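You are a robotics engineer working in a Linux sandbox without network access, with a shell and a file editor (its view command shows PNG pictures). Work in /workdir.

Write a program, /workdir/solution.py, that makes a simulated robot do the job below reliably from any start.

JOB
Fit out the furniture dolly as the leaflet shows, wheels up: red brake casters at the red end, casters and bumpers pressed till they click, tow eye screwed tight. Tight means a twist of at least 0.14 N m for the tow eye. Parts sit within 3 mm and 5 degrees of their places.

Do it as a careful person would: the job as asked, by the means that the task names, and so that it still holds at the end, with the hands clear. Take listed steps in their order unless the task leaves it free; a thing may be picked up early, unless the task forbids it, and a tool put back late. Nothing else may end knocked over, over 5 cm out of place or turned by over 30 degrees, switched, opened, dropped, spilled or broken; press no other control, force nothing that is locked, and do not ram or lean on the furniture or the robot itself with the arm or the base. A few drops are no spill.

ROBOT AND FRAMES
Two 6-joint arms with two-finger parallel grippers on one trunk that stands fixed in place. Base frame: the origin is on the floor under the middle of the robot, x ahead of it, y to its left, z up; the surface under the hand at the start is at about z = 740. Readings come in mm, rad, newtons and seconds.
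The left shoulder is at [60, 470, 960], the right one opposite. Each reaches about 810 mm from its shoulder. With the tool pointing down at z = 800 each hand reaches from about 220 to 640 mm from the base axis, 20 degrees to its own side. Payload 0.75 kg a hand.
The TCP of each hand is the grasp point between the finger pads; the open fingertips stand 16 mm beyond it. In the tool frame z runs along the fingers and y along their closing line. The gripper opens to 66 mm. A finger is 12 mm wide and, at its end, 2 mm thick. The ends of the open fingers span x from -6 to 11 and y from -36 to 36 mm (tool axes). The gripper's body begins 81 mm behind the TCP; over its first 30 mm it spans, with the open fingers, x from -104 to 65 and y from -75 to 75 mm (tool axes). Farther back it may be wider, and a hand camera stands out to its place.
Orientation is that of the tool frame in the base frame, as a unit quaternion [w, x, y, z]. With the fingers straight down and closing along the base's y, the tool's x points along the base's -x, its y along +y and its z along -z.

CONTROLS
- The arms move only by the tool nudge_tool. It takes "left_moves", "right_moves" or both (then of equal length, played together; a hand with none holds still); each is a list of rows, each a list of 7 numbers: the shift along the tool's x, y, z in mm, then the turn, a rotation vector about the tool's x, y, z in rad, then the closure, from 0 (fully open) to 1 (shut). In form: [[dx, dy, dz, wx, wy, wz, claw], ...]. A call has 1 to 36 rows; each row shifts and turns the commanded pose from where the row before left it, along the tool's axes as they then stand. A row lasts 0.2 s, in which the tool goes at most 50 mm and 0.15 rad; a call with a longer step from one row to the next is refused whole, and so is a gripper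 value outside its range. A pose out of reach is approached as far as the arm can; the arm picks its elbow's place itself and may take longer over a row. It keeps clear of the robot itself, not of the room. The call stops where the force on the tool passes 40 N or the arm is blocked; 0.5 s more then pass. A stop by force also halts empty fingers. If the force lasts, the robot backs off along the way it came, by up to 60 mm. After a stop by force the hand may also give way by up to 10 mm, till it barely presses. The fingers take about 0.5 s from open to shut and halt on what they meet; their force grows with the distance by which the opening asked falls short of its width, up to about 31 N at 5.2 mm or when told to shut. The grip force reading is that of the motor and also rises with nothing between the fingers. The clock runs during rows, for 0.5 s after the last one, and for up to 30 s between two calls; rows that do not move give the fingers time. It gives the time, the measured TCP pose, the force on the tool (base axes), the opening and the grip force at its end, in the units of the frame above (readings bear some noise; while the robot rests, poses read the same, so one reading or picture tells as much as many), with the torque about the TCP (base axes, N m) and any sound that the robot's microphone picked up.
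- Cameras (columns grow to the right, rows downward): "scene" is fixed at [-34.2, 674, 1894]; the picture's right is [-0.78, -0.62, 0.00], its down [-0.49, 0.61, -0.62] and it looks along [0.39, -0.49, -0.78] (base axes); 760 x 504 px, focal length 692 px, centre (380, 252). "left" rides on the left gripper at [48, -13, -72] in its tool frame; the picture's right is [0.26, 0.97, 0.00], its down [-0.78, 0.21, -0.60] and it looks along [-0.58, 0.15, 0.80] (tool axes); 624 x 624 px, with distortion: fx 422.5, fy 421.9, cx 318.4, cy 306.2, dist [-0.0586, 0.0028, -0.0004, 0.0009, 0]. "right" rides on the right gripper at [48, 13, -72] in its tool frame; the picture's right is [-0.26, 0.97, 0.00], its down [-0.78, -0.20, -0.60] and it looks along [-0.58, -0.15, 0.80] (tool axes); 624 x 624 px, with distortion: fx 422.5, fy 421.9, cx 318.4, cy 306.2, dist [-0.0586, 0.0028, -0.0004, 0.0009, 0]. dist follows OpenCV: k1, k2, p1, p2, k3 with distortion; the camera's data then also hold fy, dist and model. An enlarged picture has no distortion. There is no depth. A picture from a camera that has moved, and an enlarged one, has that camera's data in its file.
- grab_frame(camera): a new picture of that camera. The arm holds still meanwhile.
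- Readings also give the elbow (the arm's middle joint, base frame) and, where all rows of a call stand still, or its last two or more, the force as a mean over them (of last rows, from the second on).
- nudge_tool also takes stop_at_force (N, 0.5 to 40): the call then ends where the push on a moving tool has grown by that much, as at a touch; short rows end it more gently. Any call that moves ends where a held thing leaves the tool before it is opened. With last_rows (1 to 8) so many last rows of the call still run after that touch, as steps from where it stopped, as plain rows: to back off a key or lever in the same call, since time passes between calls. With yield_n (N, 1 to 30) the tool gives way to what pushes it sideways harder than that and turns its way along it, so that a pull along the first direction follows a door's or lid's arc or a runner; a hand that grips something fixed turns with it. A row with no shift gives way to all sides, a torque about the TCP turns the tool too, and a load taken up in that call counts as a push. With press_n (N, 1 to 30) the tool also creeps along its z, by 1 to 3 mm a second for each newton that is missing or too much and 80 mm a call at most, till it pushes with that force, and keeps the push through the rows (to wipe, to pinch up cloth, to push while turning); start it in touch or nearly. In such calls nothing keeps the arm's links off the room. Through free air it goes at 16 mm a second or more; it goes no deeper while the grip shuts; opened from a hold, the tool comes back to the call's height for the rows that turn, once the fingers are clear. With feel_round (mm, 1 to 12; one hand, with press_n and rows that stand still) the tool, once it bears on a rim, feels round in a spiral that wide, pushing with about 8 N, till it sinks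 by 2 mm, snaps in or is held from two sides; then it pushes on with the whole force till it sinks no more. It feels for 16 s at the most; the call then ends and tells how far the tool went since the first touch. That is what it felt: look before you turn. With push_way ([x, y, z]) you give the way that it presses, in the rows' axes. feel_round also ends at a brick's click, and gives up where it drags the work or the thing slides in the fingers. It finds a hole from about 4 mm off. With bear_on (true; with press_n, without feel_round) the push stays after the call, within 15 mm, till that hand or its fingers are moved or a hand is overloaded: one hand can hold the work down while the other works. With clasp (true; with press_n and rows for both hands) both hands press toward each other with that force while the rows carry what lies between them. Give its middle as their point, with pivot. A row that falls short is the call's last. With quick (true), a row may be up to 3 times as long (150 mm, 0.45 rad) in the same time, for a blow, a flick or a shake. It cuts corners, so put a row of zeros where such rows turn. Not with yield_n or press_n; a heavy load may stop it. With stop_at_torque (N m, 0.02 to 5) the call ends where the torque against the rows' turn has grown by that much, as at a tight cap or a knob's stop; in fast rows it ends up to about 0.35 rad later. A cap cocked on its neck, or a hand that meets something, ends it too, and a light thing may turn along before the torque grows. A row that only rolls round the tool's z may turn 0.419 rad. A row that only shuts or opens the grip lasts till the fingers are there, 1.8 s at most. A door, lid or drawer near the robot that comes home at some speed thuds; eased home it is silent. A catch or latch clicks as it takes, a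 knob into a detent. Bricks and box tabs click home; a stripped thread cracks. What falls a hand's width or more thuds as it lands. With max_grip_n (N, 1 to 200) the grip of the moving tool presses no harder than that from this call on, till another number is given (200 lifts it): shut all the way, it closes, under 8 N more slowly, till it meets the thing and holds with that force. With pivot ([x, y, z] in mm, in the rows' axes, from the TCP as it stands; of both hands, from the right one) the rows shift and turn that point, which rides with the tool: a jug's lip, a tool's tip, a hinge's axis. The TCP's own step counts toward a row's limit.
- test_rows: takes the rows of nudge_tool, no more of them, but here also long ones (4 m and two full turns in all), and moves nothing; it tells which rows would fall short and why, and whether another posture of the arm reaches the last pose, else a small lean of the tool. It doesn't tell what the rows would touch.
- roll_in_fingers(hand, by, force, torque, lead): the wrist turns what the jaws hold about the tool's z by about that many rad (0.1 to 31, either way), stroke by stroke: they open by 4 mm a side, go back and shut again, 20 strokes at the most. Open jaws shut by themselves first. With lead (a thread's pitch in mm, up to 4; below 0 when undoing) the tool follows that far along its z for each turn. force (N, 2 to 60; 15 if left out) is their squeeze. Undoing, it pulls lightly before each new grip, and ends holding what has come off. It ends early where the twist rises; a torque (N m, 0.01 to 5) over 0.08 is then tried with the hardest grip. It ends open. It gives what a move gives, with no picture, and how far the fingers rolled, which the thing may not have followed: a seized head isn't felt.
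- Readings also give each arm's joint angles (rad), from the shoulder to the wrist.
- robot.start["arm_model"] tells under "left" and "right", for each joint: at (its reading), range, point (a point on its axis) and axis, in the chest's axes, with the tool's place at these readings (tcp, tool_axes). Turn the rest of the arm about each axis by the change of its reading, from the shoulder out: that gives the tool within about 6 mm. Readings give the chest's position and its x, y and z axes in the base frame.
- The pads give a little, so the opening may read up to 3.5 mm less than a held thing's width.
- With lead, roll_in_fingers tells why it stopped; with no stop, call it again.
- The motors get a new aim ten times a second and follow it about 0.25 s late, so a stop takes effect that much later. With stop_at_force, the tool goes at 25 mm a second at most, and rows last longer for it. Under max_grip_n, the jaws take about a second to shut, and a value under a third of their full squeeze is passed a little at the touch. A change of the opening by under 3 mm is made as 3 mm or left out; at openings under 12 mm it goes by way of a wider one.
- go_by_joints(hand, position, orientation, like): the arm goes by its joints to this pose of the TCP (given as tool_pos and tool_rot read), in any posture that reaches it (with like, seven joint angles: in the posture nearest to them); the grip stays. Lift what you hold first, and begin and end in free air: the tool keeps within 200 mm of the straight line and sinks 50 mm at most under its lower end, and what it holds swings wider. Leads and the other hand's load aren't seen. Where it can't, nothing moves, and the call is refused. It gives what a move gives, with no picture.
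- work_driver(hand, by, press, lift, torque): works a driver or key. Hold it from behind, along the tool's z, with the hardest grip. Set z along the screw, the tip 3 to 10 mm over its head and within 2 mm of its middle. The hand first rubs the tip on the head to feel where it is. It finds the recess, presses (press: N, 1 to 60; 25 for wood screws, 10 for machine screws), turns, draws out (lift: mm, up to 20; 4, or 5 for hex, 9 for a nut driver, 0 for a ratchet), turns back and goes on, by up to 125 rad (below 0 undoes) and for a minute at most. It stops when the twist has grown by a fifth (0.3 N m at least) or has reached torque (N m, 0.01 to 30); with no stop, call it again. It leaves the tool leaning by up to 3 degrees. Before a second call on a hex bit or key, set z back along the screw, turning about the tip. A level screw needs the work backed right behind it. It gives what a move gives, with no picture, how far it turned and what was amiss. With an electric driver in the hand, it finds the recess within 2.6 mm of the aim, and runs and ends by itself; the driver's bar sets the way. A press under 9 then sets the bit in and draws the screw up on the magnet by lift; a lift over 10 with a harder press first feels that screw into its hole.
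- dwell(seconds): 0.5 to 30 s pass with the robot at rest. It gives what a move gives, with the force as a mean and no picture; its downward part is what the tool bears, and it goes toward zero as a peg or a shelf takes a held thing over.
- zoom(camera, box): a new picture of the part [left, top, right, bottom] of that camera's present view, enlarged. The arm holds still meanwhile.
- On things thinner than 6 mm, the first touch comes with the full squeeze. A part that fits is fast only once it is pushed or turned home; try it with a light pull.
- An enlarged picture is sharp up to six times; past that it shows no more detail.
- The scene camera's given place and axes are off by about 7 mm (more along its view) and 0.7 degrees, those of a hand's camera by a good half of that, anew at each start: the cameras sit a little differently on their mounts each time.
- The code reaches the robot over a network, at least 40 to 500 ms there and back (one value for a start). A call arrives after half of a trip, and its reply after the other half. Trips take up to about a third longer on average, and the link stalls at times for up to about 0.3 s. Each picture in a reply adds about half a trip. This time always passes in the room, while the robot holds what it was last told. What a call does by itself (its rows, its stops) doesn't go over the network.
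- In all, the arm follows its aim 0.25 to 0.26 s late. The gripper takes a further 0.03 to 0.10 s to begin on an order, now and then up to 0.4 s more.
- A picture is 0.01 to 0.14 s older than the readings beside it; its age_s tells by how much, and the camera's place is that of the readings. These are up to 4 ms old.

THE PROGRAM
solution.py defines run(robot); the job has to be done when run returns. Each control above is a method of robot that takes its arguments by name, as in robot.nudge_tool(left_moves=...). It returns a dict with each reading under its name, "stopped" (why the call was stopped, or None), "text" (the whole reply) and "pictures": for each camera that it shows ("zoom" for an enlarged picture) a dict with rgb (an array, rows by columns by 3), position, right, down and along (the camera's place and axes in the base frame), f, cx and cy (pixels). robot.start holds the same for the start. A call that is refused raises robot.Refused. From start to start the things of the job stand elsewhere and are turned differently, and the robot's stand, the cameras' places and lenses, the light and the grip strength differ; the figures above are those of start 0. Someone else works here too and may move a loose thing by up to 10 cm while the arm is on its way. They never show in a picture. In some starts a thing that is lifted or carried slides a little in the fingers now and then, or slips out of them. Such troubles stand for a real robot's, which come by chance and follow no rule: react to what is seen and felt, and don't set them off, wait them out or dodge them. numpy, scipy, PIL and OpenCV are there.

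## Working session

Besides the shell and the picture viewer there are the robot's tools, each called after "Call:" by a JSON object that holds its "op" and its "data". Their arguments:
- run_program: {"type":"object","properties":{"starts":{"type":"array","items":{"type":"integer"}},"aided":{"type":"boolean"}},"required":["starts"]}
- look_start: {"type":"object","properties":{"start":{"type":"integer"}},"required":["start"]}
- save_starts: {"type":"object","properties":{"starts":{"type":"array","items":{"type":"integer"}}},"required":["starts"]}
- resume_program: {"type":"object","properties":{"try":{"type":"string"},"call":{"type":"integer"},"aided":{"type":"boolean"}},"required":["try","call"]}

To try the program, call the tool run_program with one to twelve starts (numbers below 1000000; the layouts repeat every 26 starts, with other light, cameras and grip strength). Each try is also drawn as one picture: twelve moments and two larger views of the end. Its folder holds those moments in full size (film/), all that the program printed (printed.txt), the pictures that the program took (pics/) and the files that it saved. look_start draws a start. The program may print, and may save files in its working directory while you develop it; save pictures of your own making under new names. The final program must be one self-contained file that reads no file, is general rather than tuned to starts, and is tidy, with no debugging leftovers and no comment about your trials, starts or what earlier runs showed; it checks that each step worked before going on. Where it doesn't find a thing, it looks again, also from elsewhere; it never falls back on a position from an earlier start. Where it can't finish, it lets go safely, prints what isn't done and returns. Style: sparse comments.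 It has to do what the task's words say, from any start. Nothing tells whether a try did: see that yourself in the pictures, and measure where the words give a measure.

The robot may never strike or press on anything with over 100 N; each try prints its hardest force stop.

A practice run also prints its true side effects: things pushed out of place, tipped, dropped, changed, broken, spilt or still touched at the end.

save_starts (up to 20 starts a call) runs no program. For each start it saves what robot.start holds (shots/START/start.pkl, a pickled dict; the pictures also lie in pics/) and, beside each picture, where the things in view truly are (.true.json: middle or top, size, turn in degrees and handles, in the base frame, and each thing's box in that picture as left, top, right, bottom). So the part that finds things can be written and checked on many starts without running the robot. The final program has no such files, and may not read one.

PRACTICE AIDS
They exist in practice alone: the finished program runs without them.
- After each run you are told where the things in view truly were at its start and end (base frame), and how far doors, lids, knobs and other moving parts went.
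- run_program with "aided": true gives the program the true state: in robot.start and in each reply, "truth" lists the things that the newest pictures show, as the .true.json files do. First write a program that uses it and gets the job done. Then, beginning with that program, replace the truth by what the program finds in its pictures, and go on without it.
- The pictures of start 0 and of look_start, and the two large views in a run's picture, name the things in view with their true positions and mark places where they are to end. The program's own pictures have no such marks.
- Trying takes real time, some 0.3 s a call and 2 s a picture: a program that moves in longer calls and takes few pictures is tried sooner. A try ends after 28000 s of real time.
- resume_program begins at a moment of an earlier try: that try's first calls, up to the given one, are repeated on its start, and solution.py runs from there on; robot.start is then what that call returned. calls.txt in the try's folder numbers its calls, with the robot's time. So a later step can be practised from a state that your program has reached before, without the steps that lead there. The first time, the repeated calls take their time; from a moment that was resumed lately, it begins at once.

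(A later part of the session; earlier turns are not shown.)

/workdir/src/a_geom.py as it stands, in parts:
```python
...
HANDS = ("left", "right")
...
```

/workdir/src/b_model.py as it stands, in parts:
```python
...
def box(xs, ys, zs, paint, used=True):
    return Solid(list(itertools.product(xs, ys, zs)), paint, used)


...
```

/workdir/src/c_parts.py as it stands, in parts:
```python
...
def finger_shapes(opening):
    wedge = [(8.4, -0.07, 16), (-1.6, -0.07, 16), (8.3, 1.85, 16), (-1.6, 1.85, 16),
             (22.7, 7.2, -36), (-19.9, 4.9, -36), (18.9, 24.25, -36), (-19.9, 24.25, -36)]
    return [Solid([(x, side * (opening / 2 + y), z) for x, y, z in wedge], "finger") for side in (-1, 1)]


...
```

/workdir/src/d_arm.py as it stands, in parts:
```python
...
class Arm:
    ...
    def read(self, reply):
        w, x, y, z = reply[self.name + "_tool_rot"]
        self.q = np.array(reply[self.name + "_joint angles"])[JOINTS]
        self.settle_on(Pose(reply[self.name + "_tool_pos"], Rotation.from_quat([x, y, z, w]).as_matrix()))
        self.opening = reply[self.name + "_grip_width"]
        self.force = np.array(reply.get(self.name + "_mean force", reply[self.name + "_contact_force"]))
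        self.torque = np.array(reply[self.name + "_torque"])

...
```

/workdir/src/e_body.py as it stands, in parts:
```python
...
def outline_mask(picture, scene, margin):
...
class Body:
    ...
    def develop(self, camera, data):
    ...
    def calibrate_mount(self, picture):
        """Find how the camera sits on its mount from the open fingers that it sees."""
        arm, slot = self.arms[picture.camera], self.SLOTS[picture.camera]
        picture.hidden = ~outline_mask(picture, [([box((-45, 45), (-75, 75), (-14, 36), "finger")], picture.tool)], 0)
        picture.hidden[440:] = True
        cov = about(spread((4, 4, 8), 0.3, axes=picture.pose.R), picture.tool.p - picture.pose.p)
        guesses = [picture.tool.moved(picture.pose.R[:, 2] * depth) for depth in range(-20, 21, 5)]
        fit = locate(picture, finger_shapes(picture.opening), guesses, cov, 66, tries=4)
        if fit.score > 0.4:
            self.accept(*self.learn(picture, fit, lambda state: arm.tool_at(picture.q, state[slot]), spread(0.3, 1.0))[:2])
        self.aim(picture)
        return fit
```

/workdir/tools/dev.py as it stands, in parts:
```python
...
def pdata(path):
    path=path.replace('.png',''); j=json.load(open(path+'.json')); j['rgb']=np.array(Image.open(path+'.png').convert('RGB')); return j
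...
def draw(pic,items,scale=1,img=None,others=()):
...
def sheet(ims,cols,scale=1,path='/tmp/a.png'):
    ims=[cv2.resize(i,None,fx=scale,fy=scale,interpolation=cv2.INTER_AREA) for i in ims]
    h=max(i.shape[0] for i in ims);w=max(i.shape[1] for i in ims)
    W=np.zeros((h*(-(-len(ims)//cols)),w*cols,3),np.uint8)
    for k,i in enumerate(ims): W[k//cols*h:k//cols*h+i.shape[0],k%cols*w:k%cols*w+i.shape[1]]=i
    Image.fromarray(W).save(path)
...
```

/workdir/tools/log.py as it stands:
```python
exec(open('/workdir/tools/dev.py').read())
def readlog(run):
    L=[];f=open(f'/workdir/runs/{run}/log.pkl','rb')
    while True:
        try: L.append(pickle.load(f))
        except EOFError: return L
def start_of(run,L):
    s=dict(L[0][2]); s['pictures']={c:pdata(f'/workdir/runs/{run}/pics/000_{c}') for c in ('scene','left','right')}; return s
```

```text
truly, at the start (base frame, mm): dolly frame middle [505.0, 60.0, 760.0], turned -1.0 degrees; caster bushing middle [365.0, 240.0, 759.0], turned 111.0 degrees; caster bushing middle [574.0, 256.0, 759.0], turned 93.0 degrees; caster bushing middle [391.0, 391.0, 759.0], turned 154.0 degrees; caster bushing middle [483.0, 319.0, 764.0], turned 83.0 degrees; plain caster middle [462.0, -142.0, 784.0], turned 23.0 degrees; plain caster middle [489.0, -207.0, 784.0], turned 23.0 degrees; brake caster middle [545.0, -108.0, 784.0], turned 23.0 degrees; brake caster middle [572.0, -172.0, 784.0], turned 23.0 degrees; end bumper middle [449.0, 235.0, 753.0], turned 10.0 degrees; end bumper middle [374.0, -162.0, 753.0], turned -26.0 degrees; tow eye middle [595.0, 384.0, 789.0], turned -90.0 degrees; bushing block middle [540.0, 385.0, 757.0], turned -90.0 degrees; caster wheel middle [473.0, -138.0, 817.0], turned to -0.0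 degrees (shut 0.0, open 360.0); caster wheel middle [547.0, -107.0, 817.0], turned to 0.0 degrees (shut 0.0, open 360.0); caster wheel middle [500.0, -203.0, 817.0], turned to -0.0 degrees (shut 0.0, open 360.0)
truly, at the end (base frame, mm): dolly frame middle [505.0, 60.0, 760.0], turned -1.0 degrees; caster bushing middle [365.0, 240.0, 759.0], turned 111.0 degrees; caster bushing middle [574.0, 256.0, 759.0], turned 93.0 degrees; caster bushing middle [391.0, 391.0, 759.0], turned 154.0 degrees; caster bushing middle [483.0, 319.0, 764.0], turned 83.0 degrees; plain caster middle [462.0, -142.0, 784.0], turned 23.0 degrees; plain caster middle [489.0, -207.0, 784.0], turned 23.0 degrees; brake caster middle [545.0, -108.0, 784.0], turned 23.0 degrees; brake caster middle [572.0, -172.0, 784.0], turned 23.0 degrees; end bumper middle [449.0, 235.0, 753.0], turned 10.0 degrees; end bumper middle [374.0, -162.0, 753.0], turned -26.0 degrees; tow eye middle [595.0, 384.0, 789.0], turned -90.0 degrees; top hub middle [380.0, -610.0, 756.0], turned 90.0 degrees; tension knob middle [380.0, -520.0, 752.0], turned 90.0 degrees; worn brake middle [380.0, -425.0, 756.0], turned 90.0 degrees; new brake middle [490.0, -610.0, 756.0], turned 90.0 degrees
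truly, parts that move: caster wheel turns from 0 (shut) to 360 (open) degrees: -0 at the start, -0 to -0 on the way, -0 at the end; caster wheel turns from 0 (shut) to 360 (open) degrees: 0 at the start, 0 to 0 on the way, 0 at the end; caster wheel turns from 0 (shut) to 360 (open) degrees: -0 at the start, -0 to -0 on the way, -0 at the end; caster wheel turns from 0 (shut) to 360 (open) degrees: -0 at the start, -0 to -0 on the way, -0 at the end; caster wheel turns from 0 (shut) to 360 (open) degrees: 0 at the start, 0 to 0 on the way, 0 at the end
[340.6  93.6] [543.8 243.2] [760. 504.] [2326.3 2326.3]
[280.5 158.8] [502.6 332. ] [760. 504.] [2005.5 2005.5]
[208.8 235.4] [453.7 439.1] [760. 504.] [1710.5 1710.5]
 left frame fit 0.98 937 surprise 0.2 tool err [ 0.   1.5 -0.6] [0.49, 0.14, 1.02]
 left frame fit 0.98 854 surprise 1.9 tool err [0.6 1.6 0.7] [-0.02, 0.12, -0.04]
 left frame fit 0.90 669 surprise 0.7 tool err [-0.3  0.1 -0.3] [-0.02, -0.05, -0.16]
left [-0.4 -0.1  0.2 -0.2  0.3  0.3] [-0.8 -1.7  0.2  3.2 -0.6  1.8] [-0.  0. -0.]
 right frame fit 0.99 691 surprise 6.5 tool err [-1.   7.8  0.9] [-0.11, -4.03, 3.38]
 right frame fit 0.85 589 surprise 2.6 tool err [ 1.2  1.7 -0.4] [-0.4, 0.23, 0.06]
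 right frame fit 0.95 426 surprise 8.9 tool err [-0.1  1.  -0.7] [-0.57, 0.75, -0.23]
right [ 1.4 -0.   0.1 -3.1 -2.4 -1. ] [-5.3  1.4  0.4 -2.8 -1.4  3.2] [-0.1 -0.1 -0. ]

start 7: the program ran to its end; ended at 57 s after 27 calls; force stops 0; side effects: none; picture: runs/012_start7/film.png
truly, at the start (base frame, mm): dolly frame middle [530.0, 39.0, 760.0], turned 179.0 degrees; caster bushing middle [293.0, 388.0, 759.0], turned -110.0 degrees; caster bushing middle [431.0, 225.0, 759.0], turned -10.0 degrees; caster bushing middle [537.0, 228.0, 759.0], turned 63.0 degrees; caster bushing middle [296.0, 177.0, 759.0], turned -143.0 degrees; plain caster middle [451.0, -139.0, 784.0], turned 4.0 degrees; plain caster middle [466.0, -240.0, 784.0], turned 41.0 degrees; brake caster middle [644.0, -162.0, 754.0], turned -41.0 degrees; brake caster middle [544.0, -254.0, 755.0], turned 71.0 degrees; end bumper middle [338.0, 267.0, 753.0], turned -27.0 degrees; end bumper middle [367.0, -255.0, 753.0], turned 174.0 degrees; tow eye middle [558.0, 317.0, 789.0], turned -92.0 degrees; caster wheel middle [463.0, -138.0, 817.0], turned to -0.0 degrees (shut 0.0, open 360.0); caster wheel middle [474.0, -235.0, 817.0], turned to -0.1 degrees (shut 0.0, open 360.0); bushing block middle [503.0, 319.0, 757.0], turned -92.0 degrees; caster block middle [491.0, -171.0, 757.0], turned -86.0 degrees
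truly, at the end (base frame, mm): dolly frame middle [530.0, 39.0, 760.0], turned 179.0 degrees; caster bushing middle [293.0, 388.0, 759.0], turned -110.0 degrees; caster bushing middle [431.0, 225.0, 759.0], turned -10.0 degrees; caster bushing middle [537.0, 228.0, 759.0], turned 63.0 degrees; caster bushing middle [296.0, 177.0, 759.0], turned -143.0 degrees; plain caster middle [451.0, -139.0, 784.0], turned 4.0 degrees; plain caster middle [466.0, -240.0, 784.0], turned 41.0 degrees; brake caster middle [644.0, -162.0, 754.0], turned -41.0 degrees; brake caster middle [544.0, -254.0, 755.0], turned 71.0 degrees; end bumper middle [338.0, 267.0, 753.0], turned -27.0 degrees; end bumper middle [367.0, -255.0, 753.0], turned 174.0 degrees; tow eye middle [558.0, 317.0, 789.0], turned -92.0 degrees; top hub middle [330.0, -660.0, 756.0], turned 90.0 degrees; tension knob middle [330.0, -570.0, 752.0], turned 90.0 degrees; worn brake middle [330.0, -475.0, 756.0], turned 90.0 degrees; new brake middle [440.0, -660.0, 756.0], turned 90.0 degrees
truly, parts that move: caster wheel turns from 0 (shut) to 360 (open) degrees: -0 at the start, -0 to -0 on the way, -0 at the end; caster wheel turns from 0 (shut) to 360 (open) degrees: -0.1 at the start, -0.1 to -0.1 on the way, -0.1 at the end; caster wheel turns from 0 (shut) to 360 (open) degrees: -0 at the start, -0.1 to -0 on the way, -0.1 at the end; caster wheel turns from 0 (shut) to 360 (open) degrees: -0 at the start, -0 to -0 on the way, -0 at the end; caster wheel turns from 0 (shut) to 360 (open) degrees: 6.7 at the start, 6.7 to 6.7 on the way, 6.7 at the end
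[302.1   8.6] [581.5 207.4] [760. 504.] [1422.2 1422.2]
[205.7  88.1] [526.5 337.4] [760. 504.] [1136.6 1136.6]
[ 77.3 189.9] [453.9 504. ] [760. 504.] [898.5 898.5]
 left frame fit 0.93 930 surprise 3.8 tool err [-0.6  2.3  0.9] [-1.03, 1.1, -3.81]
 left frame fit 0.96 778 surprise 1.0 tool err [-0.2  1.2  0.3] [-0.28, 0.14, 0.06]
 left frame fit 0.94 687 surprise 3.8 tool err [-0.1  0.   1.5] [-0.13, 0.01, 0.01]
left [-0.4 -0.4 -0.1  1.6  0.6 -4.4] [ 1.4  2.6 -3.   1.6  1.2 12.5] [-0.1  0.   0.1]
 right frame fit 0.96 644 surprise 1.0 tool err [-1.2 -4.7 -0.3] [-0.71, 1.78, -1.28]
 right frame fit 0.95 767 surprise 5.6 tool err [ 2.3 -0.1  1.4] [0.34, 0.57, 0.22]
 right frame fit 0.95 480 surprise 5.8 tool err [-2.3 -2.  -0.9] [0.54, -0.42, 0.14]
right [-0.3 -0.1  0.1  1.2  1.7  0.8] [ 4.9 -1.6 -0.2  0.5  0.7  2.3] [-0.1  0.   0. ]

start 8: the program ran to its end; ended at 61 s after 27 calls; force stops 0; side effects: none; picture: runs/012_start8/film.png
truly, at the start (base frame, mm): dolly frame middle [456.0, 91.0, 760.0], turned -91.0 degrees; caster bushing middle [679.0, 243.0, 759.0], turned 44.0 degrees; caster bushing middle [637.0, 173.0, 759.0], turned -37.0 degrees; caster bushing middle [424.0, 422.0, 759.0], turned 133.0 degrees; plain caster middle [575.0, -135.0, 784.0], turned -19.0 degrees; plain caster middle [552.0, -201.0, 784.0], turned -19.0 degrees; brake caster middle [659.0, -164.0, 784.0], turned -19.0 degrees; brake caster middle [636.0, -230.0, 784.0], turned -19.0 degrees; end bumper middle [338.0, 318.0, 753.0], turned 60.0 degrees; tow eye middle [554.0, 329.0, 789.0], turned -92.0 degrees; top hub middle [330.0, -660.0, 756.0], turned 90.0 degrees; new brake middle [440.0, -660.0, 756.0], turned 90.0 degrees; tension knob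 middle [330.0, -570.0, 752.0], turned 90.0 degrees; narrow film roll middle [540.0, -660.0, 790.0], turned 90.0 degrees; bushing block middle [499.0, 331.0, 757.0], turned -92.0 degrees; film dispenser stand middle [455.0, -525.0, 817.0], turned -90.0 degrees
truly, at the end (base frame, mm): dolly frame middle [456.0, 91.0, 760.0], turned -91.0 degrees; caster bushing middle [679.0, 243.0, 759.0], turned 44.0 degrees; caster bushing middle [302.0, 66.0, 759.0], turned 148.0 degrees; caster bushing middle [637.0, 173.0, 759.0], turned -37.0 degrees; caster bushing middle [424.0, 422.0, 759.0], turned 133.0 degrees; plain caster middle [575.0, -135.0, 784.0], turned -19.0 degrees; plain caster middle [552.0, -201.0, 784.0], turned -19.0 degrees; brake caster middle [659.0, -164.0, 784.0], turned -19.0 degrees; brake caster middle [636.0, -230.0, 784.0], turned -19.0 degrees; end bumper middle [338.0, 318.0, 753.0], turned 60.0 degrees; end bumper middle [428.0, -156.0, 753.0], turned 119.0 degrees; tow eye middle [554.0, 329.0, 789.0], turned -92.0 degrees; top hub middle [330.0, -660.0, 756.0], turned 90.0 degrees; tension knob middle [330.0, -570.0, 752.0], turned 90.0 degrees; worn brake middle [330.0, -475.0, 756.0], turned 90.0 degrees; new brake middle [440.0, -660.0, 756.0], turned 90.0 degrees
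truly, parts that move: caster wheel turns from 0 (shut) to 360 (open) degrees: -0 at the start, -0 to -0 on the way, -0 at the end; caster wheel turns from 0 (shut) to 360 (open) degrees: -0 at the start, -0 to -0 on the way, -0 at the end; caster wheel turns from 0 (shut) to 360 (open) degrees: -0 at the start, -0 to -0 on the way, -0 at the end; caster wheel turns from 0 (shut) to 360 (open) degrees: 0 at the start, 0 to 0 on the way, 0 at the end; caster wheel turns from 0 (shut) to 360 (open) degrees: 0 at the start, 0 to 0 on the way, 0 at the end
[320.8 218.4] [659.6 472.5] [760. 504.] [1135.9 1135.9]
[269.6 141.8] [546.9 324.8] [760. 504.] [1570.7 1570.7]
[232.6  84.6] [467.3 223.9] [760. 504.] [1851.4 1851.4]
 left frame fit 0.99 1009 surprise 11.1 tool err [1.  8.8 2.7] [-0.7, 5.18, 4.05]
 left frame fit 0.85 616 surprise 1.2 tool err [ 0.4  0.7 -0.2] [0.01, 0.45, 0.08]
 left frame fit 0.91 694 surprise 6.2 tool err [ 0.4 -1.2  1.4] [-0.19, -0.25, 0.01]
left [-1.6 -0.2  0.2  4.2  3.   1.3] [ 9.1  1.4  1.7  4.2 -1.3  1.5] [ 0.  -0.1 -0.2]
 right frame fit 0.91 744 surprise 3.7 tool err [-7.5 -0.9 18.9] [0.71, -0.2, -0.57]
 right frame fit 0.86 859 surprise 141.4 tool err [11.5 -4.1 -1.1] [-0.62, -0.2, -0.02]
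 right frame fit 0.88 570 surprise 265.7 tool err [-8.9 11.  -3.2] [-1.35, -0.4, 0.0]
right [-0.1  0.2  0.   0.  -1.2  0.2] [-4.3 -0.4 19.8  4.4 -5.1 11.8] [ 0.4  0.1 -0. ]

start 9: the program ran to its end; ended at 58 s after 27 calls; force stops 0; side effects: none; picture: runs/012_start9/film.png
truly, at the start (base frame, mm): dolly frame middle [542.0, 29.0, 760.0], turned -11.0 degrees; caster bushing middle [681.0, 403.0, 759.0], turned 39.0 degrees; caster bushing middle [500.0, 246.0, 759.0], turned 62.0 degrees; caster bushing middle [679.0, 236.0, 759.0], turned -13.0 degrees; caster bushing middle [366.0, 380.0, 759.0], turned -26.0 degrees; plain caster middle [441.0, -190.0, 784.0], turned 4.0 degrees; plain caster middle [446.0, -260.0, 784.0], turned 4.0 degrees; brake caster middle [531.0, -184.0, 784.0], turned 4.0 degrees; brake caster middle [535.0, -254.0, 784.0], turned 4.0 degrees; end bumper middle [353.0, 296.0, 753.0], turned 124.0 degrees; end bumper middle [356.0, -174.0, 753.0], turned 1.0 degrees; tow eye middle [602.0, 331.0, 789.0], turned -88.0 degrees; caster wheel middle [453.0, -190.0, 817.0], turned to -0.0 degrees (shut 0.0, open 360.0); caster wheel middle [458.0, -259.0, 817.0], turned to -0.0 degrees (shut 0.0, open 360.0); caster wheel middle [533.0, -184.0, 817.0], turned to 0.0 degrees (shut 0.0, open 360.0); caster block middle [481.0, -223.0, 757.0], turned -86.0 degrees
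truly, at the end (base frame, mm): dolly frame middle [542.0, 29.0, 760.0], turned -11.0 degrees; caster bushing middle [681.0, 403.0, 759.0], turned 39.0 degrees; caster bushing middle [500.0, 246.0, 759.0], turned 62.0 degrees; caster bushing middle [679.0, 236.0, 759.0], turned -13.0 degrees; caster bushing middle [366.0, 380.0, 759.0], turned -26.0 degrees; plain caster middle [441.0, -190.0, 784.0], turned 4.0 degrees; plain caster middle [446.0, -260.0, 784.0], turned 4.0 degrees; brake caster middle [531.0, -184.0, 784.0], turned 4.0 degrees; brake caster middle [535.0, -254.0, 784.0], turned 4.0 degrees; end bumper middle [353.0, 296.0, 753.0], turned 124.0 degrees; end bumper middle [356.0, -174.0, 753.0], turned 1.0 degrees; tow eye middle [602.0, 331.0, 789.0], turned -88.0 degrees; top hub middle [380.0, -660.0, 756.0], turned 90.0 degrees; tension knob middle [380.0, -570.0, 752.0], turned 90.0 degrees; worn brake middle [380.0, -475.0, 756.0], turned 90.0 degrees; new brake middle [490.0, -660.0, 756.0], turned 90.0 degrees
truly, parts that move: caster wheel turns from 0 (shut) to 360 (open) degrees: -0 at the start, -0 to -0 on the way, -0 at the end; caster wheel turns from 0 (shut) to 360 (open) degrees: -0 at the start, -0 to -0 on the way, -0 at the end; caster wheel turns from 0 (shut) to 360 (open) degrees: 0 at the start, 0 to 0 on the way, 0 at the end; caster wheel turns from 0 (shut) to 360 (open) degrees: -0 at the start, -0 to -0 on the way, 0 at the end; caster wheel turns from 0 (shut) to 360 (open) degrees: 0 at the start, 0 to 0 on the way, 0 at the end
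[242.6 321.8] [704.8 504. ] [760. 504.] [980. 980.]
[221.1 188.2] [574.  438.8] [760. 504.] [1201. 1201.]
[206.8  96. ] [491.9 274.6] [760. 504.] [1588.7 1588.7]
 left frame fit 0.97 775 surprise 0.8 tool err [ 2.   4.5 -1.1] [1.41, -0.12, -1.96]
 left frame fit 0.99 684 surprise 2.8 tool err [-0.2 -2.   1.1] [-0.19, 0.56, -0.01]
 left frame fit 0.98 498 surprise 1.3 tool err [-1.3  0.4 -0.3] [0.07, -0.14, -0.08]
left [ 0.4 -0.   0.1 -0.9  1.2 -0.9] [ 4.3  0.2 -0.9 -1.8 -3.2 10.3] [-0.3 -0.1 -0. ]
 right frame fit 0.98 670 surprise 3.5 tool err [-0.1 -3.6  1.7] [0.42, 2.07, -4.44]
 right frame fit 1.00 679 surprise 2.7 tool err [-1.3  0.4  0.7] [-0.16, 0.41, 0.04]
 right frame fit 0.96 333 surprise 2.0 tool err [ 0.7 -0.7  0.8] [0.15, 0.0, 0.08]
right [-0.7 -0.4 -0.1  1.8  1.8  3.2] [ 3.6 -0.3 -1.9 -4.6 -1.8  2.7] [-0.   0.1  0.2]

start 10: the program ran to its end; ended at 67 s after 27 calls; force stops 0; side effects: none; picture: runs/012_start10/film.png
truly, at the start (base frame, mm): dolly frame middle [534.0, -16.0, 760.0], turned 96.0 degrees; caster bushing middle [387.0, 260.0, 759.0], turned 99.0 degrees; caster bushing middle [330.0, 246.0, 759.0], turned 154.0 degrees; caster bushing middle [368.0, 67.0, 759.0], turned -98.0 degrees; caster bushing middle [278.0, 231.0, 759.0], turned 0.0 degrees; plain caster middle [487.0, -244.0, 784.0], turned 5.0 degrees; plain caster middle [488.0, -378.0, 756.0], turned -107.0 degrees; brake caster middle [576.0, -236.0, 784.0], turned 5.0 degrees; brake caster middle [582.0, -306.0, 784.0], turned 5.0 degrees; end bumper middle [331.0, 159.0, 753.0], turned 180.0 degrees; end bumper middle [329.0, -251.0, 753.0], turned -21.0 degrees; tow eye middle [586.0, 239.0, 789.0], turned -99.0 degrees; caster wheel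 middle [498.0, -243.0, 817.0], turned to -0.0 degrees (shut 0.0, open 360.0); caster wheel middle [578.0, -236.0, 817.0], turned to 0.0 degrees (shut 0.0, open 360.0); caster block middle [527.0, -276.0, 757.0], turned -85.0 degrees; bushing block middle [532.0, 249.0, 757.0], turned -99.0 degrees
truly, at the end (base frame, mm): dolly frame middle [534.0, -16.0, 760.0], turned 96.0 degrees; caster bushing middle [387.0, 260.0, 759.0], turned 99.0 degrees; caster bushing middle [330.0, 246.0, 759.0], turned 154.0 degrees; caster bushing middle [368.0, 67.0, 759.0], turned -98.0 degrees; caster bushing middle [278.0, 231.0, 759.0], turned 0.0 degrees; plain caster middle [487.0, -244.0, 784.0], turned 5.0 degrees; plain caster middle [488.0, -378.0, 756.0], turned -107.0 degrees; brake caster middle [576.0, -236.0, 784.0], turned 5.0 degrees; brake caster middle [582.0, -306.0, 784.0], turned 5.0 degrees; end bumper middle [331.0, 159.0, 753.0], turned 180.0 degrees; end bumper middle [329.0, -251.0, 753.0], turned -21.0 degrees; tow eye middle [586.0, 239.0, 789.0], turned -99.0 degrees; worn brake middle [330.0, -575.0, 756.0], turned 90.0 degrees; tension knob middle [330.0, -670.0, 752.0], turned 90.0 degrees; top hub middle [330.0, -760.0, 756.0], turned 90.0 degrees; film dispenser stand middle [455.0, -625.0, 817.0], turned -90.0 degrees
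truly, parts that move: caster wheel turns from 0 (shut) to 360 (open) degrees: -0 at the start, -0 to -0 on the way, -0 at the end; caster wheel turns from 0 (shut) to 360 (open) degrees: 0 at the start, 0 to 0 on the way, 0 at the end; caster wheel turns from 0 (shut) to 360 (open) degrees: -0 at the start, -0 to -0 on the way, -0 at the end; caster wheel turns from 0 (shut) to 360 (open) degrees: 0 at the start, 0 to 0 on the way, 0 at the end; caster wheel turns from 0 (shut) to 360 (open) degrees: 0 at the start, 0 to 0 on the way, 0 at the end
[275.3  81.8] [553.1 287.8] [760. 504.] [1693.9 1693.9]
[184.  171.3] [498.6 423.8] [760. 504.] [1384.7 1384.7]
[ 66.5 282.9] [429.1 504. ] [760. 504.] [1449.6 1449.6]
 left frame fit 0.99 679 surprise 3.8 tool err [-3.6 -3.4  0.1] [-3.32, -0.09, 2.44]
 left frame fit 0.98 960 surprise 1.9 tool err [-0.1  1.6  0.1] [-0.57, -0.17, 0.02]
 left frame fit 1.00 513 surprise 3.6 tool err [ 0.5 -1.4 -1. ] [0.34, -0.05, -0.08]
left [-0.6 -0.2  0.4  2.5 -2.7  0.9] [-5.7  4.7  0.1 -2.3 -4.7 -4.2] [-0.1  0.1  0.1]
 right frame fit 0.96 559 surprise 0.7 tool err [ 0.7 -1.9 -1.1] [-0.95, -0.18, -1.73]
 right frame fit 0.98 780 surprise 2.8 tool err [0.5 1.3 2.1] [-0.09, 0.28, 0.02]
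 right frame fit 0.93 387 surprise 1.2 tool err [-1.1 -0.9 -0.6] [0.19, -0.09, 0.17]
right [ 0.2 -0.3  0.3 -0.7  0.7  2. ] [ 2.4  1.6 -1.3 -0.6  1.2  3.5] [-0.  0.  0.]

start 11: the program ran to its end; ended at 59 s after 27 calls; force stops 0; side effects: none; picture: runs/012_start11/film.png
truly, at the start (base frame, mm): dolly frame middle [440.0, 101.0, 760.0], turned -89.0 degrees; caster bushing middle [587.0, 273.0, 759.0], turned 166.0 degrees; caster bushing middle [360.0, 329.0, 759.0], turned -71.0 degrees; caster bushing middle [448.0, 302.0, 759.0], turned 104.0 degrees; caster bushing middle [528.0, 304.0, 759.0], turned -39.0 degrees; plain caster middle [443.0, -105.0, 784.0], turned 0.0 degrees; plain caster middle [348.0, -207.0, 756.0], turned 92.0 degrees; brake caster middle [532.0, -105.0, 784.0], turned 0.0 degrees; brake caster middle [623.0, -245.0, 754.0], turned -41.0 degrees; end bumper middle [351.0, 419.0, 753.0], turned 17.0 degrees; end bumper middle [312.0, -144.0, 753.0], turned -98.0 degrees; tow eye middle [541.0, 408.0, 789.0], turned -89.0 degrees; caster wheel middle [454.0, -105.0, 817.0], turned to -0.0 degrees (shut 0.0, open 360.0); caster wheel middle [534.0, -105.0, 817.0], turned to 0.0 degrees (shut 0.0, open 360.0); caster block middle [480.0, -140.0, 757.0], turned -90.0 degrees; caster wheel middle [381.0, -194.0, 753.0], turned to 0.0 degrees (shut 0.0, open 360.0)
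truly, at the end (base frame, mm): dolly frame middle [440.0, 101.0, 760.0], turned -89.0 degrees; caster bushing middle [587.0, 273.0, 759.0], turned 166.0 degrees; caster bushing middle [360.0, 329.0, 759.0], turned -71.0 degrees; caster bushing middle [448.0, 302.0, 759.0], turned 104.0 degrees; caster bushing middle [528.0, 304.0, 759.0], turned -39.0 degrees; plain caster middle [443.0, -105.0, 784.0], turned 0.0 degrees; plain caster middle [348.0, -207.0, 756.0], turned 92.0 degrees; brake caster middle [532.0, -105.0, 784.0], turned 0.0 degrees; brake caster middle [623.0, -245.0, 754.0], turned -41.0 degrees; end bumper middle [351.0, 419.0, 753.0], turned 17.0 degrees; end bumper middle [312.0, -144.0, 753.0], turned -98.0 degrees; tow eye middle [541.0, 408.0, 789.0], turned -89.0 degrees; top hub middle [330.0, -610.0, 756.0], turned 90.0 degrees; tension knob middle [330.0, -520.0, 752.0], turned 90.0 degrees; new brake middle [440.0, -610.0, 756.0], turned 90.0 degrees; worn brake middle [330.0, -425.0, 756.0], turned 90.0 degrees
truly, parts that move: caster wheel turns from 0 (shut) to 360 (open) degrees: -0 at the start, -0 to -0 on the way, -0 at the end; caster wheel turns from 0 (shut) to 360 (open) degrees: 0 at the start, 0 to 0 on the way, 0 at the end; caster wheel turns from 0 (shut) to 360 (open) degrees: 0 at the start, 0 to 0 on the way, 0 at the end
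[259.   0.] [528.7 155.6] [760. 504.] [1742.5 1742.5]
[196.8  76.6] [506.6 296.2] [760. 504.] [1412.9 1412.9]
[114.1 203.5] [478.1 483.3] [760. 504.] [1110.2 1110.2]
 left frame fit 0.97 842 surprise 6.7 tool err [0.4 6.2 2. ] [-0.33, 2.96, -3.44]
 left frame fit 0.93 632 surprise 4.7 tool err [ 0.6 -1.9 -0.5] [-0.68, 0.6, -0.21]
 left frame fit 0.97 725 surprise 5.2 tool err [0.6 0.5 1.3] [-0.25, 0.32, 0.19]
left [-0.4 -0.3  0.2  2.8  2.  -4.1] [ 9.6  3.8 -0.1 -2.6 -1.8  0.4] [-0.2  0.1  0.2]
 right frame fit 0.98 788 surprise 2.6 tool err [-2.  -0.9 -0.6] [1.82, 1.46, 1.46]
 right frame fit 0.85 724 surprise 4.9 tool err [-1.6  0.2  1.7] [0.24, 0.06, 0.03]
 right frame fit 0.92 504 surprise 6.5 tool err [1.4 0.9 0.7] [-0.6, 0.57, -0.05]
right [-0.6 -0.6  0.1  2.4  0.6 -2.7] [ 1.1 -1.2 -4.5  1.6 -2.8 -2.1] [-0.2 -0.1 -0.2]
```

```bash
cd /workdir && cat >> tools/log.py <<'EOF'
def pictures_of(run,L):
    """[(file, camera, last readings, reply)] of all pictures taken by grab_frame/zoom"""
    files=sorted(f for f in glob.glob(f'/workdir/runs/{run}/pics/*.png') if not os.path.basename(f).startswith('000')); out=[]; last=L[0][2]; k=0
    for name,kw,d in L[1:]:
        if 'left_tool_pos' in d: last=d
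        if name in('grab_frame','zoom'): out.append((files[k],kw['camera'],last,d)); k+=1
    return out
def body_of(run,L):
    class R: start=start_of(run,L)
    return Body(R)
EOF
cat > /tmp/t.py <<'EOF'
exec(open('/workdir/tools/log.py').read())
for s in (8,0,4,7):
    run=f'012_start{s}'; L=readlog(run); P=pictures_of(run,L)
    for h in HANDS:
        out=[]
        for f,c,last,d in [(f'runs/{run}/pics/000_{h}',h,L[0][2],None)]+P:
            if c!=h: continue
            b=body_of(run,L); a=b.arms[h]; a.read(last); fit=b.calibrate_mount(b.develop(h,pdata(f))); out.append('%.2f/%d %s'%(fit.score,fit.count,a.errors[9:12].round(1)))
        print(s,h,*out)
EOF
python3 /tmp/t.py
```

```text
8 left 0.97/209 [ 3.9 -1.2  1.6] 0.96/208 [ 3.9 -1.2  1.6] 0.86/185 [ 3.9 -1.2  1.6] 0.90/195 [ 3.9 -1.2  1.6] 0.93/199 [ 3.9 -1.2  1.6] 0.84/197 [ 3.9 -1.2  1.6]
8 right 0.88/199 [ 5.9 -3.3 14.9] 0.87/198 [ 6.  -3.4 15. ] 0.85/187 [2.5 1.2 2.5] 0.81/206 [2.6 1.2 2.6] 0.85/191 [ 6.  -3.4 15. ] 0.84/266 [ 4.9  3.1 -4.8]
0 left 0.90/240 [1.  1.1 1.4] 0.94/248 [1.  1.2 1.4] 0.89/206 [1.  1.2 1.4] 0.88/204 [1.  1.2 1.4] 0.89/228 [1.1 1.2 1.3] 0.88/204 [1.  1.2 1.4]
0 right 0.86/178 [ 0.1 -1.9  2.4] 0.87/216 [ 2.5 -0.1 -5.1] 0.82/168 [ 0.1 -1.9  2.5] 0.75/155 [ 0.2 -1.9  2.5] 0.75/187 [ 2.4 -0.  -5.2] 0.82/202 [ 2.5 -0.  -5.2]
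4 left 0.94/250 [-1.3  0.2  2.8] 0.75/198 [-1.3  0.1  2.9] 0.85/225 [-1.4  0.1  2.9] 0.79/207 [-1.3  0.2  2.7] 0.89/236 [-1.2  0.2  2.8] 0.89/253 [-1.2  0.2  2.7]
4 right 0.96/205 [-1.7 -0.9  3.5] 0.96/201 [-1.6 -0.9  3.4] 0.95/202 [-1.7 -0.9  3.3] 0.83/174 [-1.6 -0.9  3.4] 0.87/186 [-1.7 -0.9  3.4] 0.87/185 [-1.7 -0.9  3.4]
7 left 0.99/249 [ 1.6  1.3 12.5] 0.97/243 [ 1.6  1.4 12.4] 0.91/228 [ 1.6  1.4 12.5] 0.85/213 [ 1.6  1.4 12.4] 0.96/241 [ 1.6  1.4 12.4] 0.85/213 [ 1.6  1.3 12.5]
7 right 0.93/207 [0.6 1.  2.4] 0.96/213 [0.6 1.  2.4] 0.88/196 [0.6 1.  2.4] 0.92/203 [0.6 1.  2.4] 0.90/200 [0.6 1.  2.4] 0.90/199 [0.6 1.  2.4]
```

```bash
cd /workdir && cat > /tmp/t.py <<'EOF'
exec(open('/workdir/tools/log.py').read())
ims=[]
for s,ks in ((8,(1,2,5)),(0,(1,2,4))):
    run=f'012_start{s}'; L=readlog(run); P=pictures_of(run,L); h='right'
    V=[(f'runs/{run}/pics/000_{h}',h,L[0][2],None)]+[p for p in P if p[1]==h]
    for k in ks:
        f,c,last,d=V[k]
        b=body_of(run,L); a=b.arms[h]; a.read(last); p=b.develop(h,pdata(f)); fit=b.calibrate_mount(p)
        p.rgb=255*(np.clip(p.rgb,0,255)/255)**.6
        ims.append(draw(p,[(finger_shapes(p.opening),fit.pose if 0 else p.tool)]))
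sheet(ims,3,.85)
EOF
python3 /tmp/t.py
```

```text
(no output)
```

View /tmp/a.png

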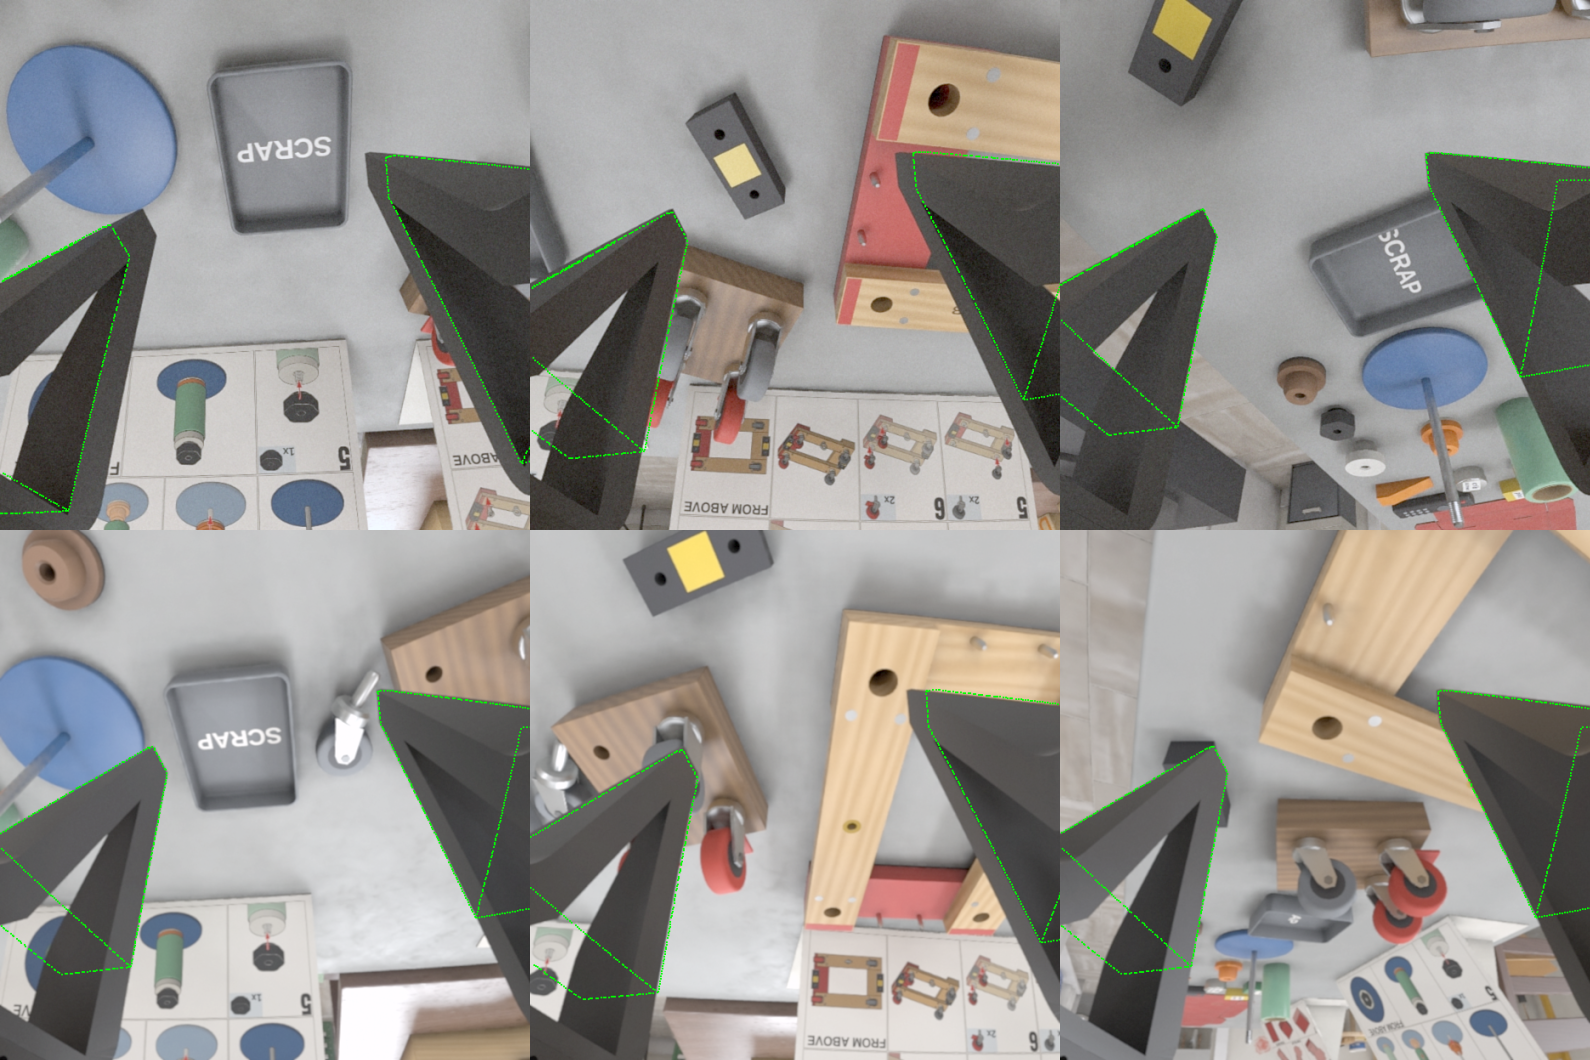

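```bash
cd /workdir && python3 - <<'EOF'
s=open('src/e_body.py').read()
s=s.replace("""        picture.hidden = ~outline_mask(picture, [([box((-45, 45), (-75, 75), (-14, 36), "finger")], picture.tool)], 0)
        picture.hidden[440:] = True
""","""        picture.rgb = np.maximum(picture.rgb, 0.45 * np.percentile(picture.rgb, 85))
        picture.hidden[:] = False
        picture.hidden[440:] = True
""")
open('src/e_body.py','w').write(s)
EOF
cat > /tmp/t.py <<'EOF'
exec(open('/workdir/tools/log.py').read())
for s in range(12):
    run=f'012_start{s}'; L=readlog(run); P=pictures_of(run,L)
    for h in HANDS:
        out=[];E=[]
        for f,c,last,d in ([(f'runs/{run}/pics/000_{h}',h,L[0][2],None)]+[p for p in P if p[1]==h])[:4]:
            b=body_of(run,L); a=b.arms[h]; a.read(last); fit=b.calibrate_mount(b.develop(h,pdata(f))); out.append('%.2f/%d'%(fit.score,fit.count)); E.append(a.errors[9:12].copy())
        print(s,h,*out,np.median(E,0),np.ptp(E,axis=0))
EOF
python3 /tmp/t.py
```

```text
0 left 0.84/234 0.91/252 0.81/223 0.75/192 [1.03 1.4  0.92] [0.07 0.15 0.24]
0 right 0.78/193 0.82/207 0.64/161 0.70/174 [ 2.48  0.29 -5.94] [0.03 0.14 0.12]
1 left 0.69/172 0.68/166 0.75/187 0.72/178 [-0.16  0.13 -5.23] [0.06 0.1  0.21]
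1 right 0.69/193 0.72/203 0.72/204 0.83/233 [-0.68  2.55  1.33] [0.07 0.08 0.14]
2 left 0.67/159 0.60/141 0.80/189 0.82/195 [-0.54 -2.69 -4.87] [0.03 0.07 0.19]
2 right 0.71/168 0.78/184 0.84/198 0.75/176 [-0.25  0.71 -0.33] [0.13 0.08 0.12]
3 left 0.73/207 0.74/208 0.73/206 0.85/241 [-1.89  0.93  0.46] [0.05 0.1  0.19]
3 right 0.58/134 0.65/149 0.51/118 0.77/176 [ 2.3  -1.68 -2.09] [0.09 0.25 0.47]
4 left 0.82/227 0.64/178 0.79/215 0.77/209 [-1.25  0.47  2.25] [0.05 0.24 0.41]
4 right 0.86/187 0.71/156 0.65/142 0.78/169 [-1.67 -0.64  2.91] [0.11 0.16 0.26]
5 left 0.76/203 0.71/191 0.65/174 0.81/215 [-0.3   1.23 -5.06] [0.01 0.22 0.37]
5 right 0.74/170 0.72/166 0.73/167 0.82/189 [-0.67 -1.37 -2.32] [0.05 0.07 0.07]
6 left 0.82/184 0.85/190 0.84/188 0.80/181 [ 3.16 -0.24  1.41] [0.06 0.06 0.12]
6 right 0.77/170 0.83/181 0.64/139 0.68/148 [-2.59 -0.75  2.64] [0.07 0.11 0.12]
7 left 0.96/245 0.95/242 0.86/219 0.76/193 [ 1.65  1.59 12.02] [0.03 0.08 0.15]
7 right 0.81/182 0.89/201 0.70/158 0.86/191 [0.58 1.18 2.04] [0.02 0.05 0.03]
8 left 0.89/196 0.88/196 0.75/167 0.86/189 [ 3.91 -1.02  1.24] [0.06 0.06 0.13]
8 right 0.74/234 0.76/242 0.66/214 0.65/210 [ 4.96  3.31 -5.25] [0.05 0.06 0.05]
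9 left 0.83/171 0.89/183 0.88/182 0.85/176 [-1.94 -2.6   9.79] [0.08 0.09 0.17]
9 right 0.89/193 0.79/172 0.76/166 0.71/155 [-4.51 -1.69  2.14] [0.07 0.06 0.03]
10 left 0.75/170 0.73/168 0.77/175 0.80/181 [-2.03 -4.07 -4.53] [0.05 0.09 0.21]
10 right 0.80/179 0.83/202 0.47/123 0.84/189 [-0.44  1.45  3.11] [0.09 0.23 0.26]
11 left 0.83/195 0.72/169 0.75/178 0.81/189 [-2.55 -1.26 -0.28] [0.04 0.11 0.21]
11 right 0.74/171 0.75/172 0.81/185 0.68/155 [ 1.39 -2.48 -2.54] [0.07 0.04 0.07]
```

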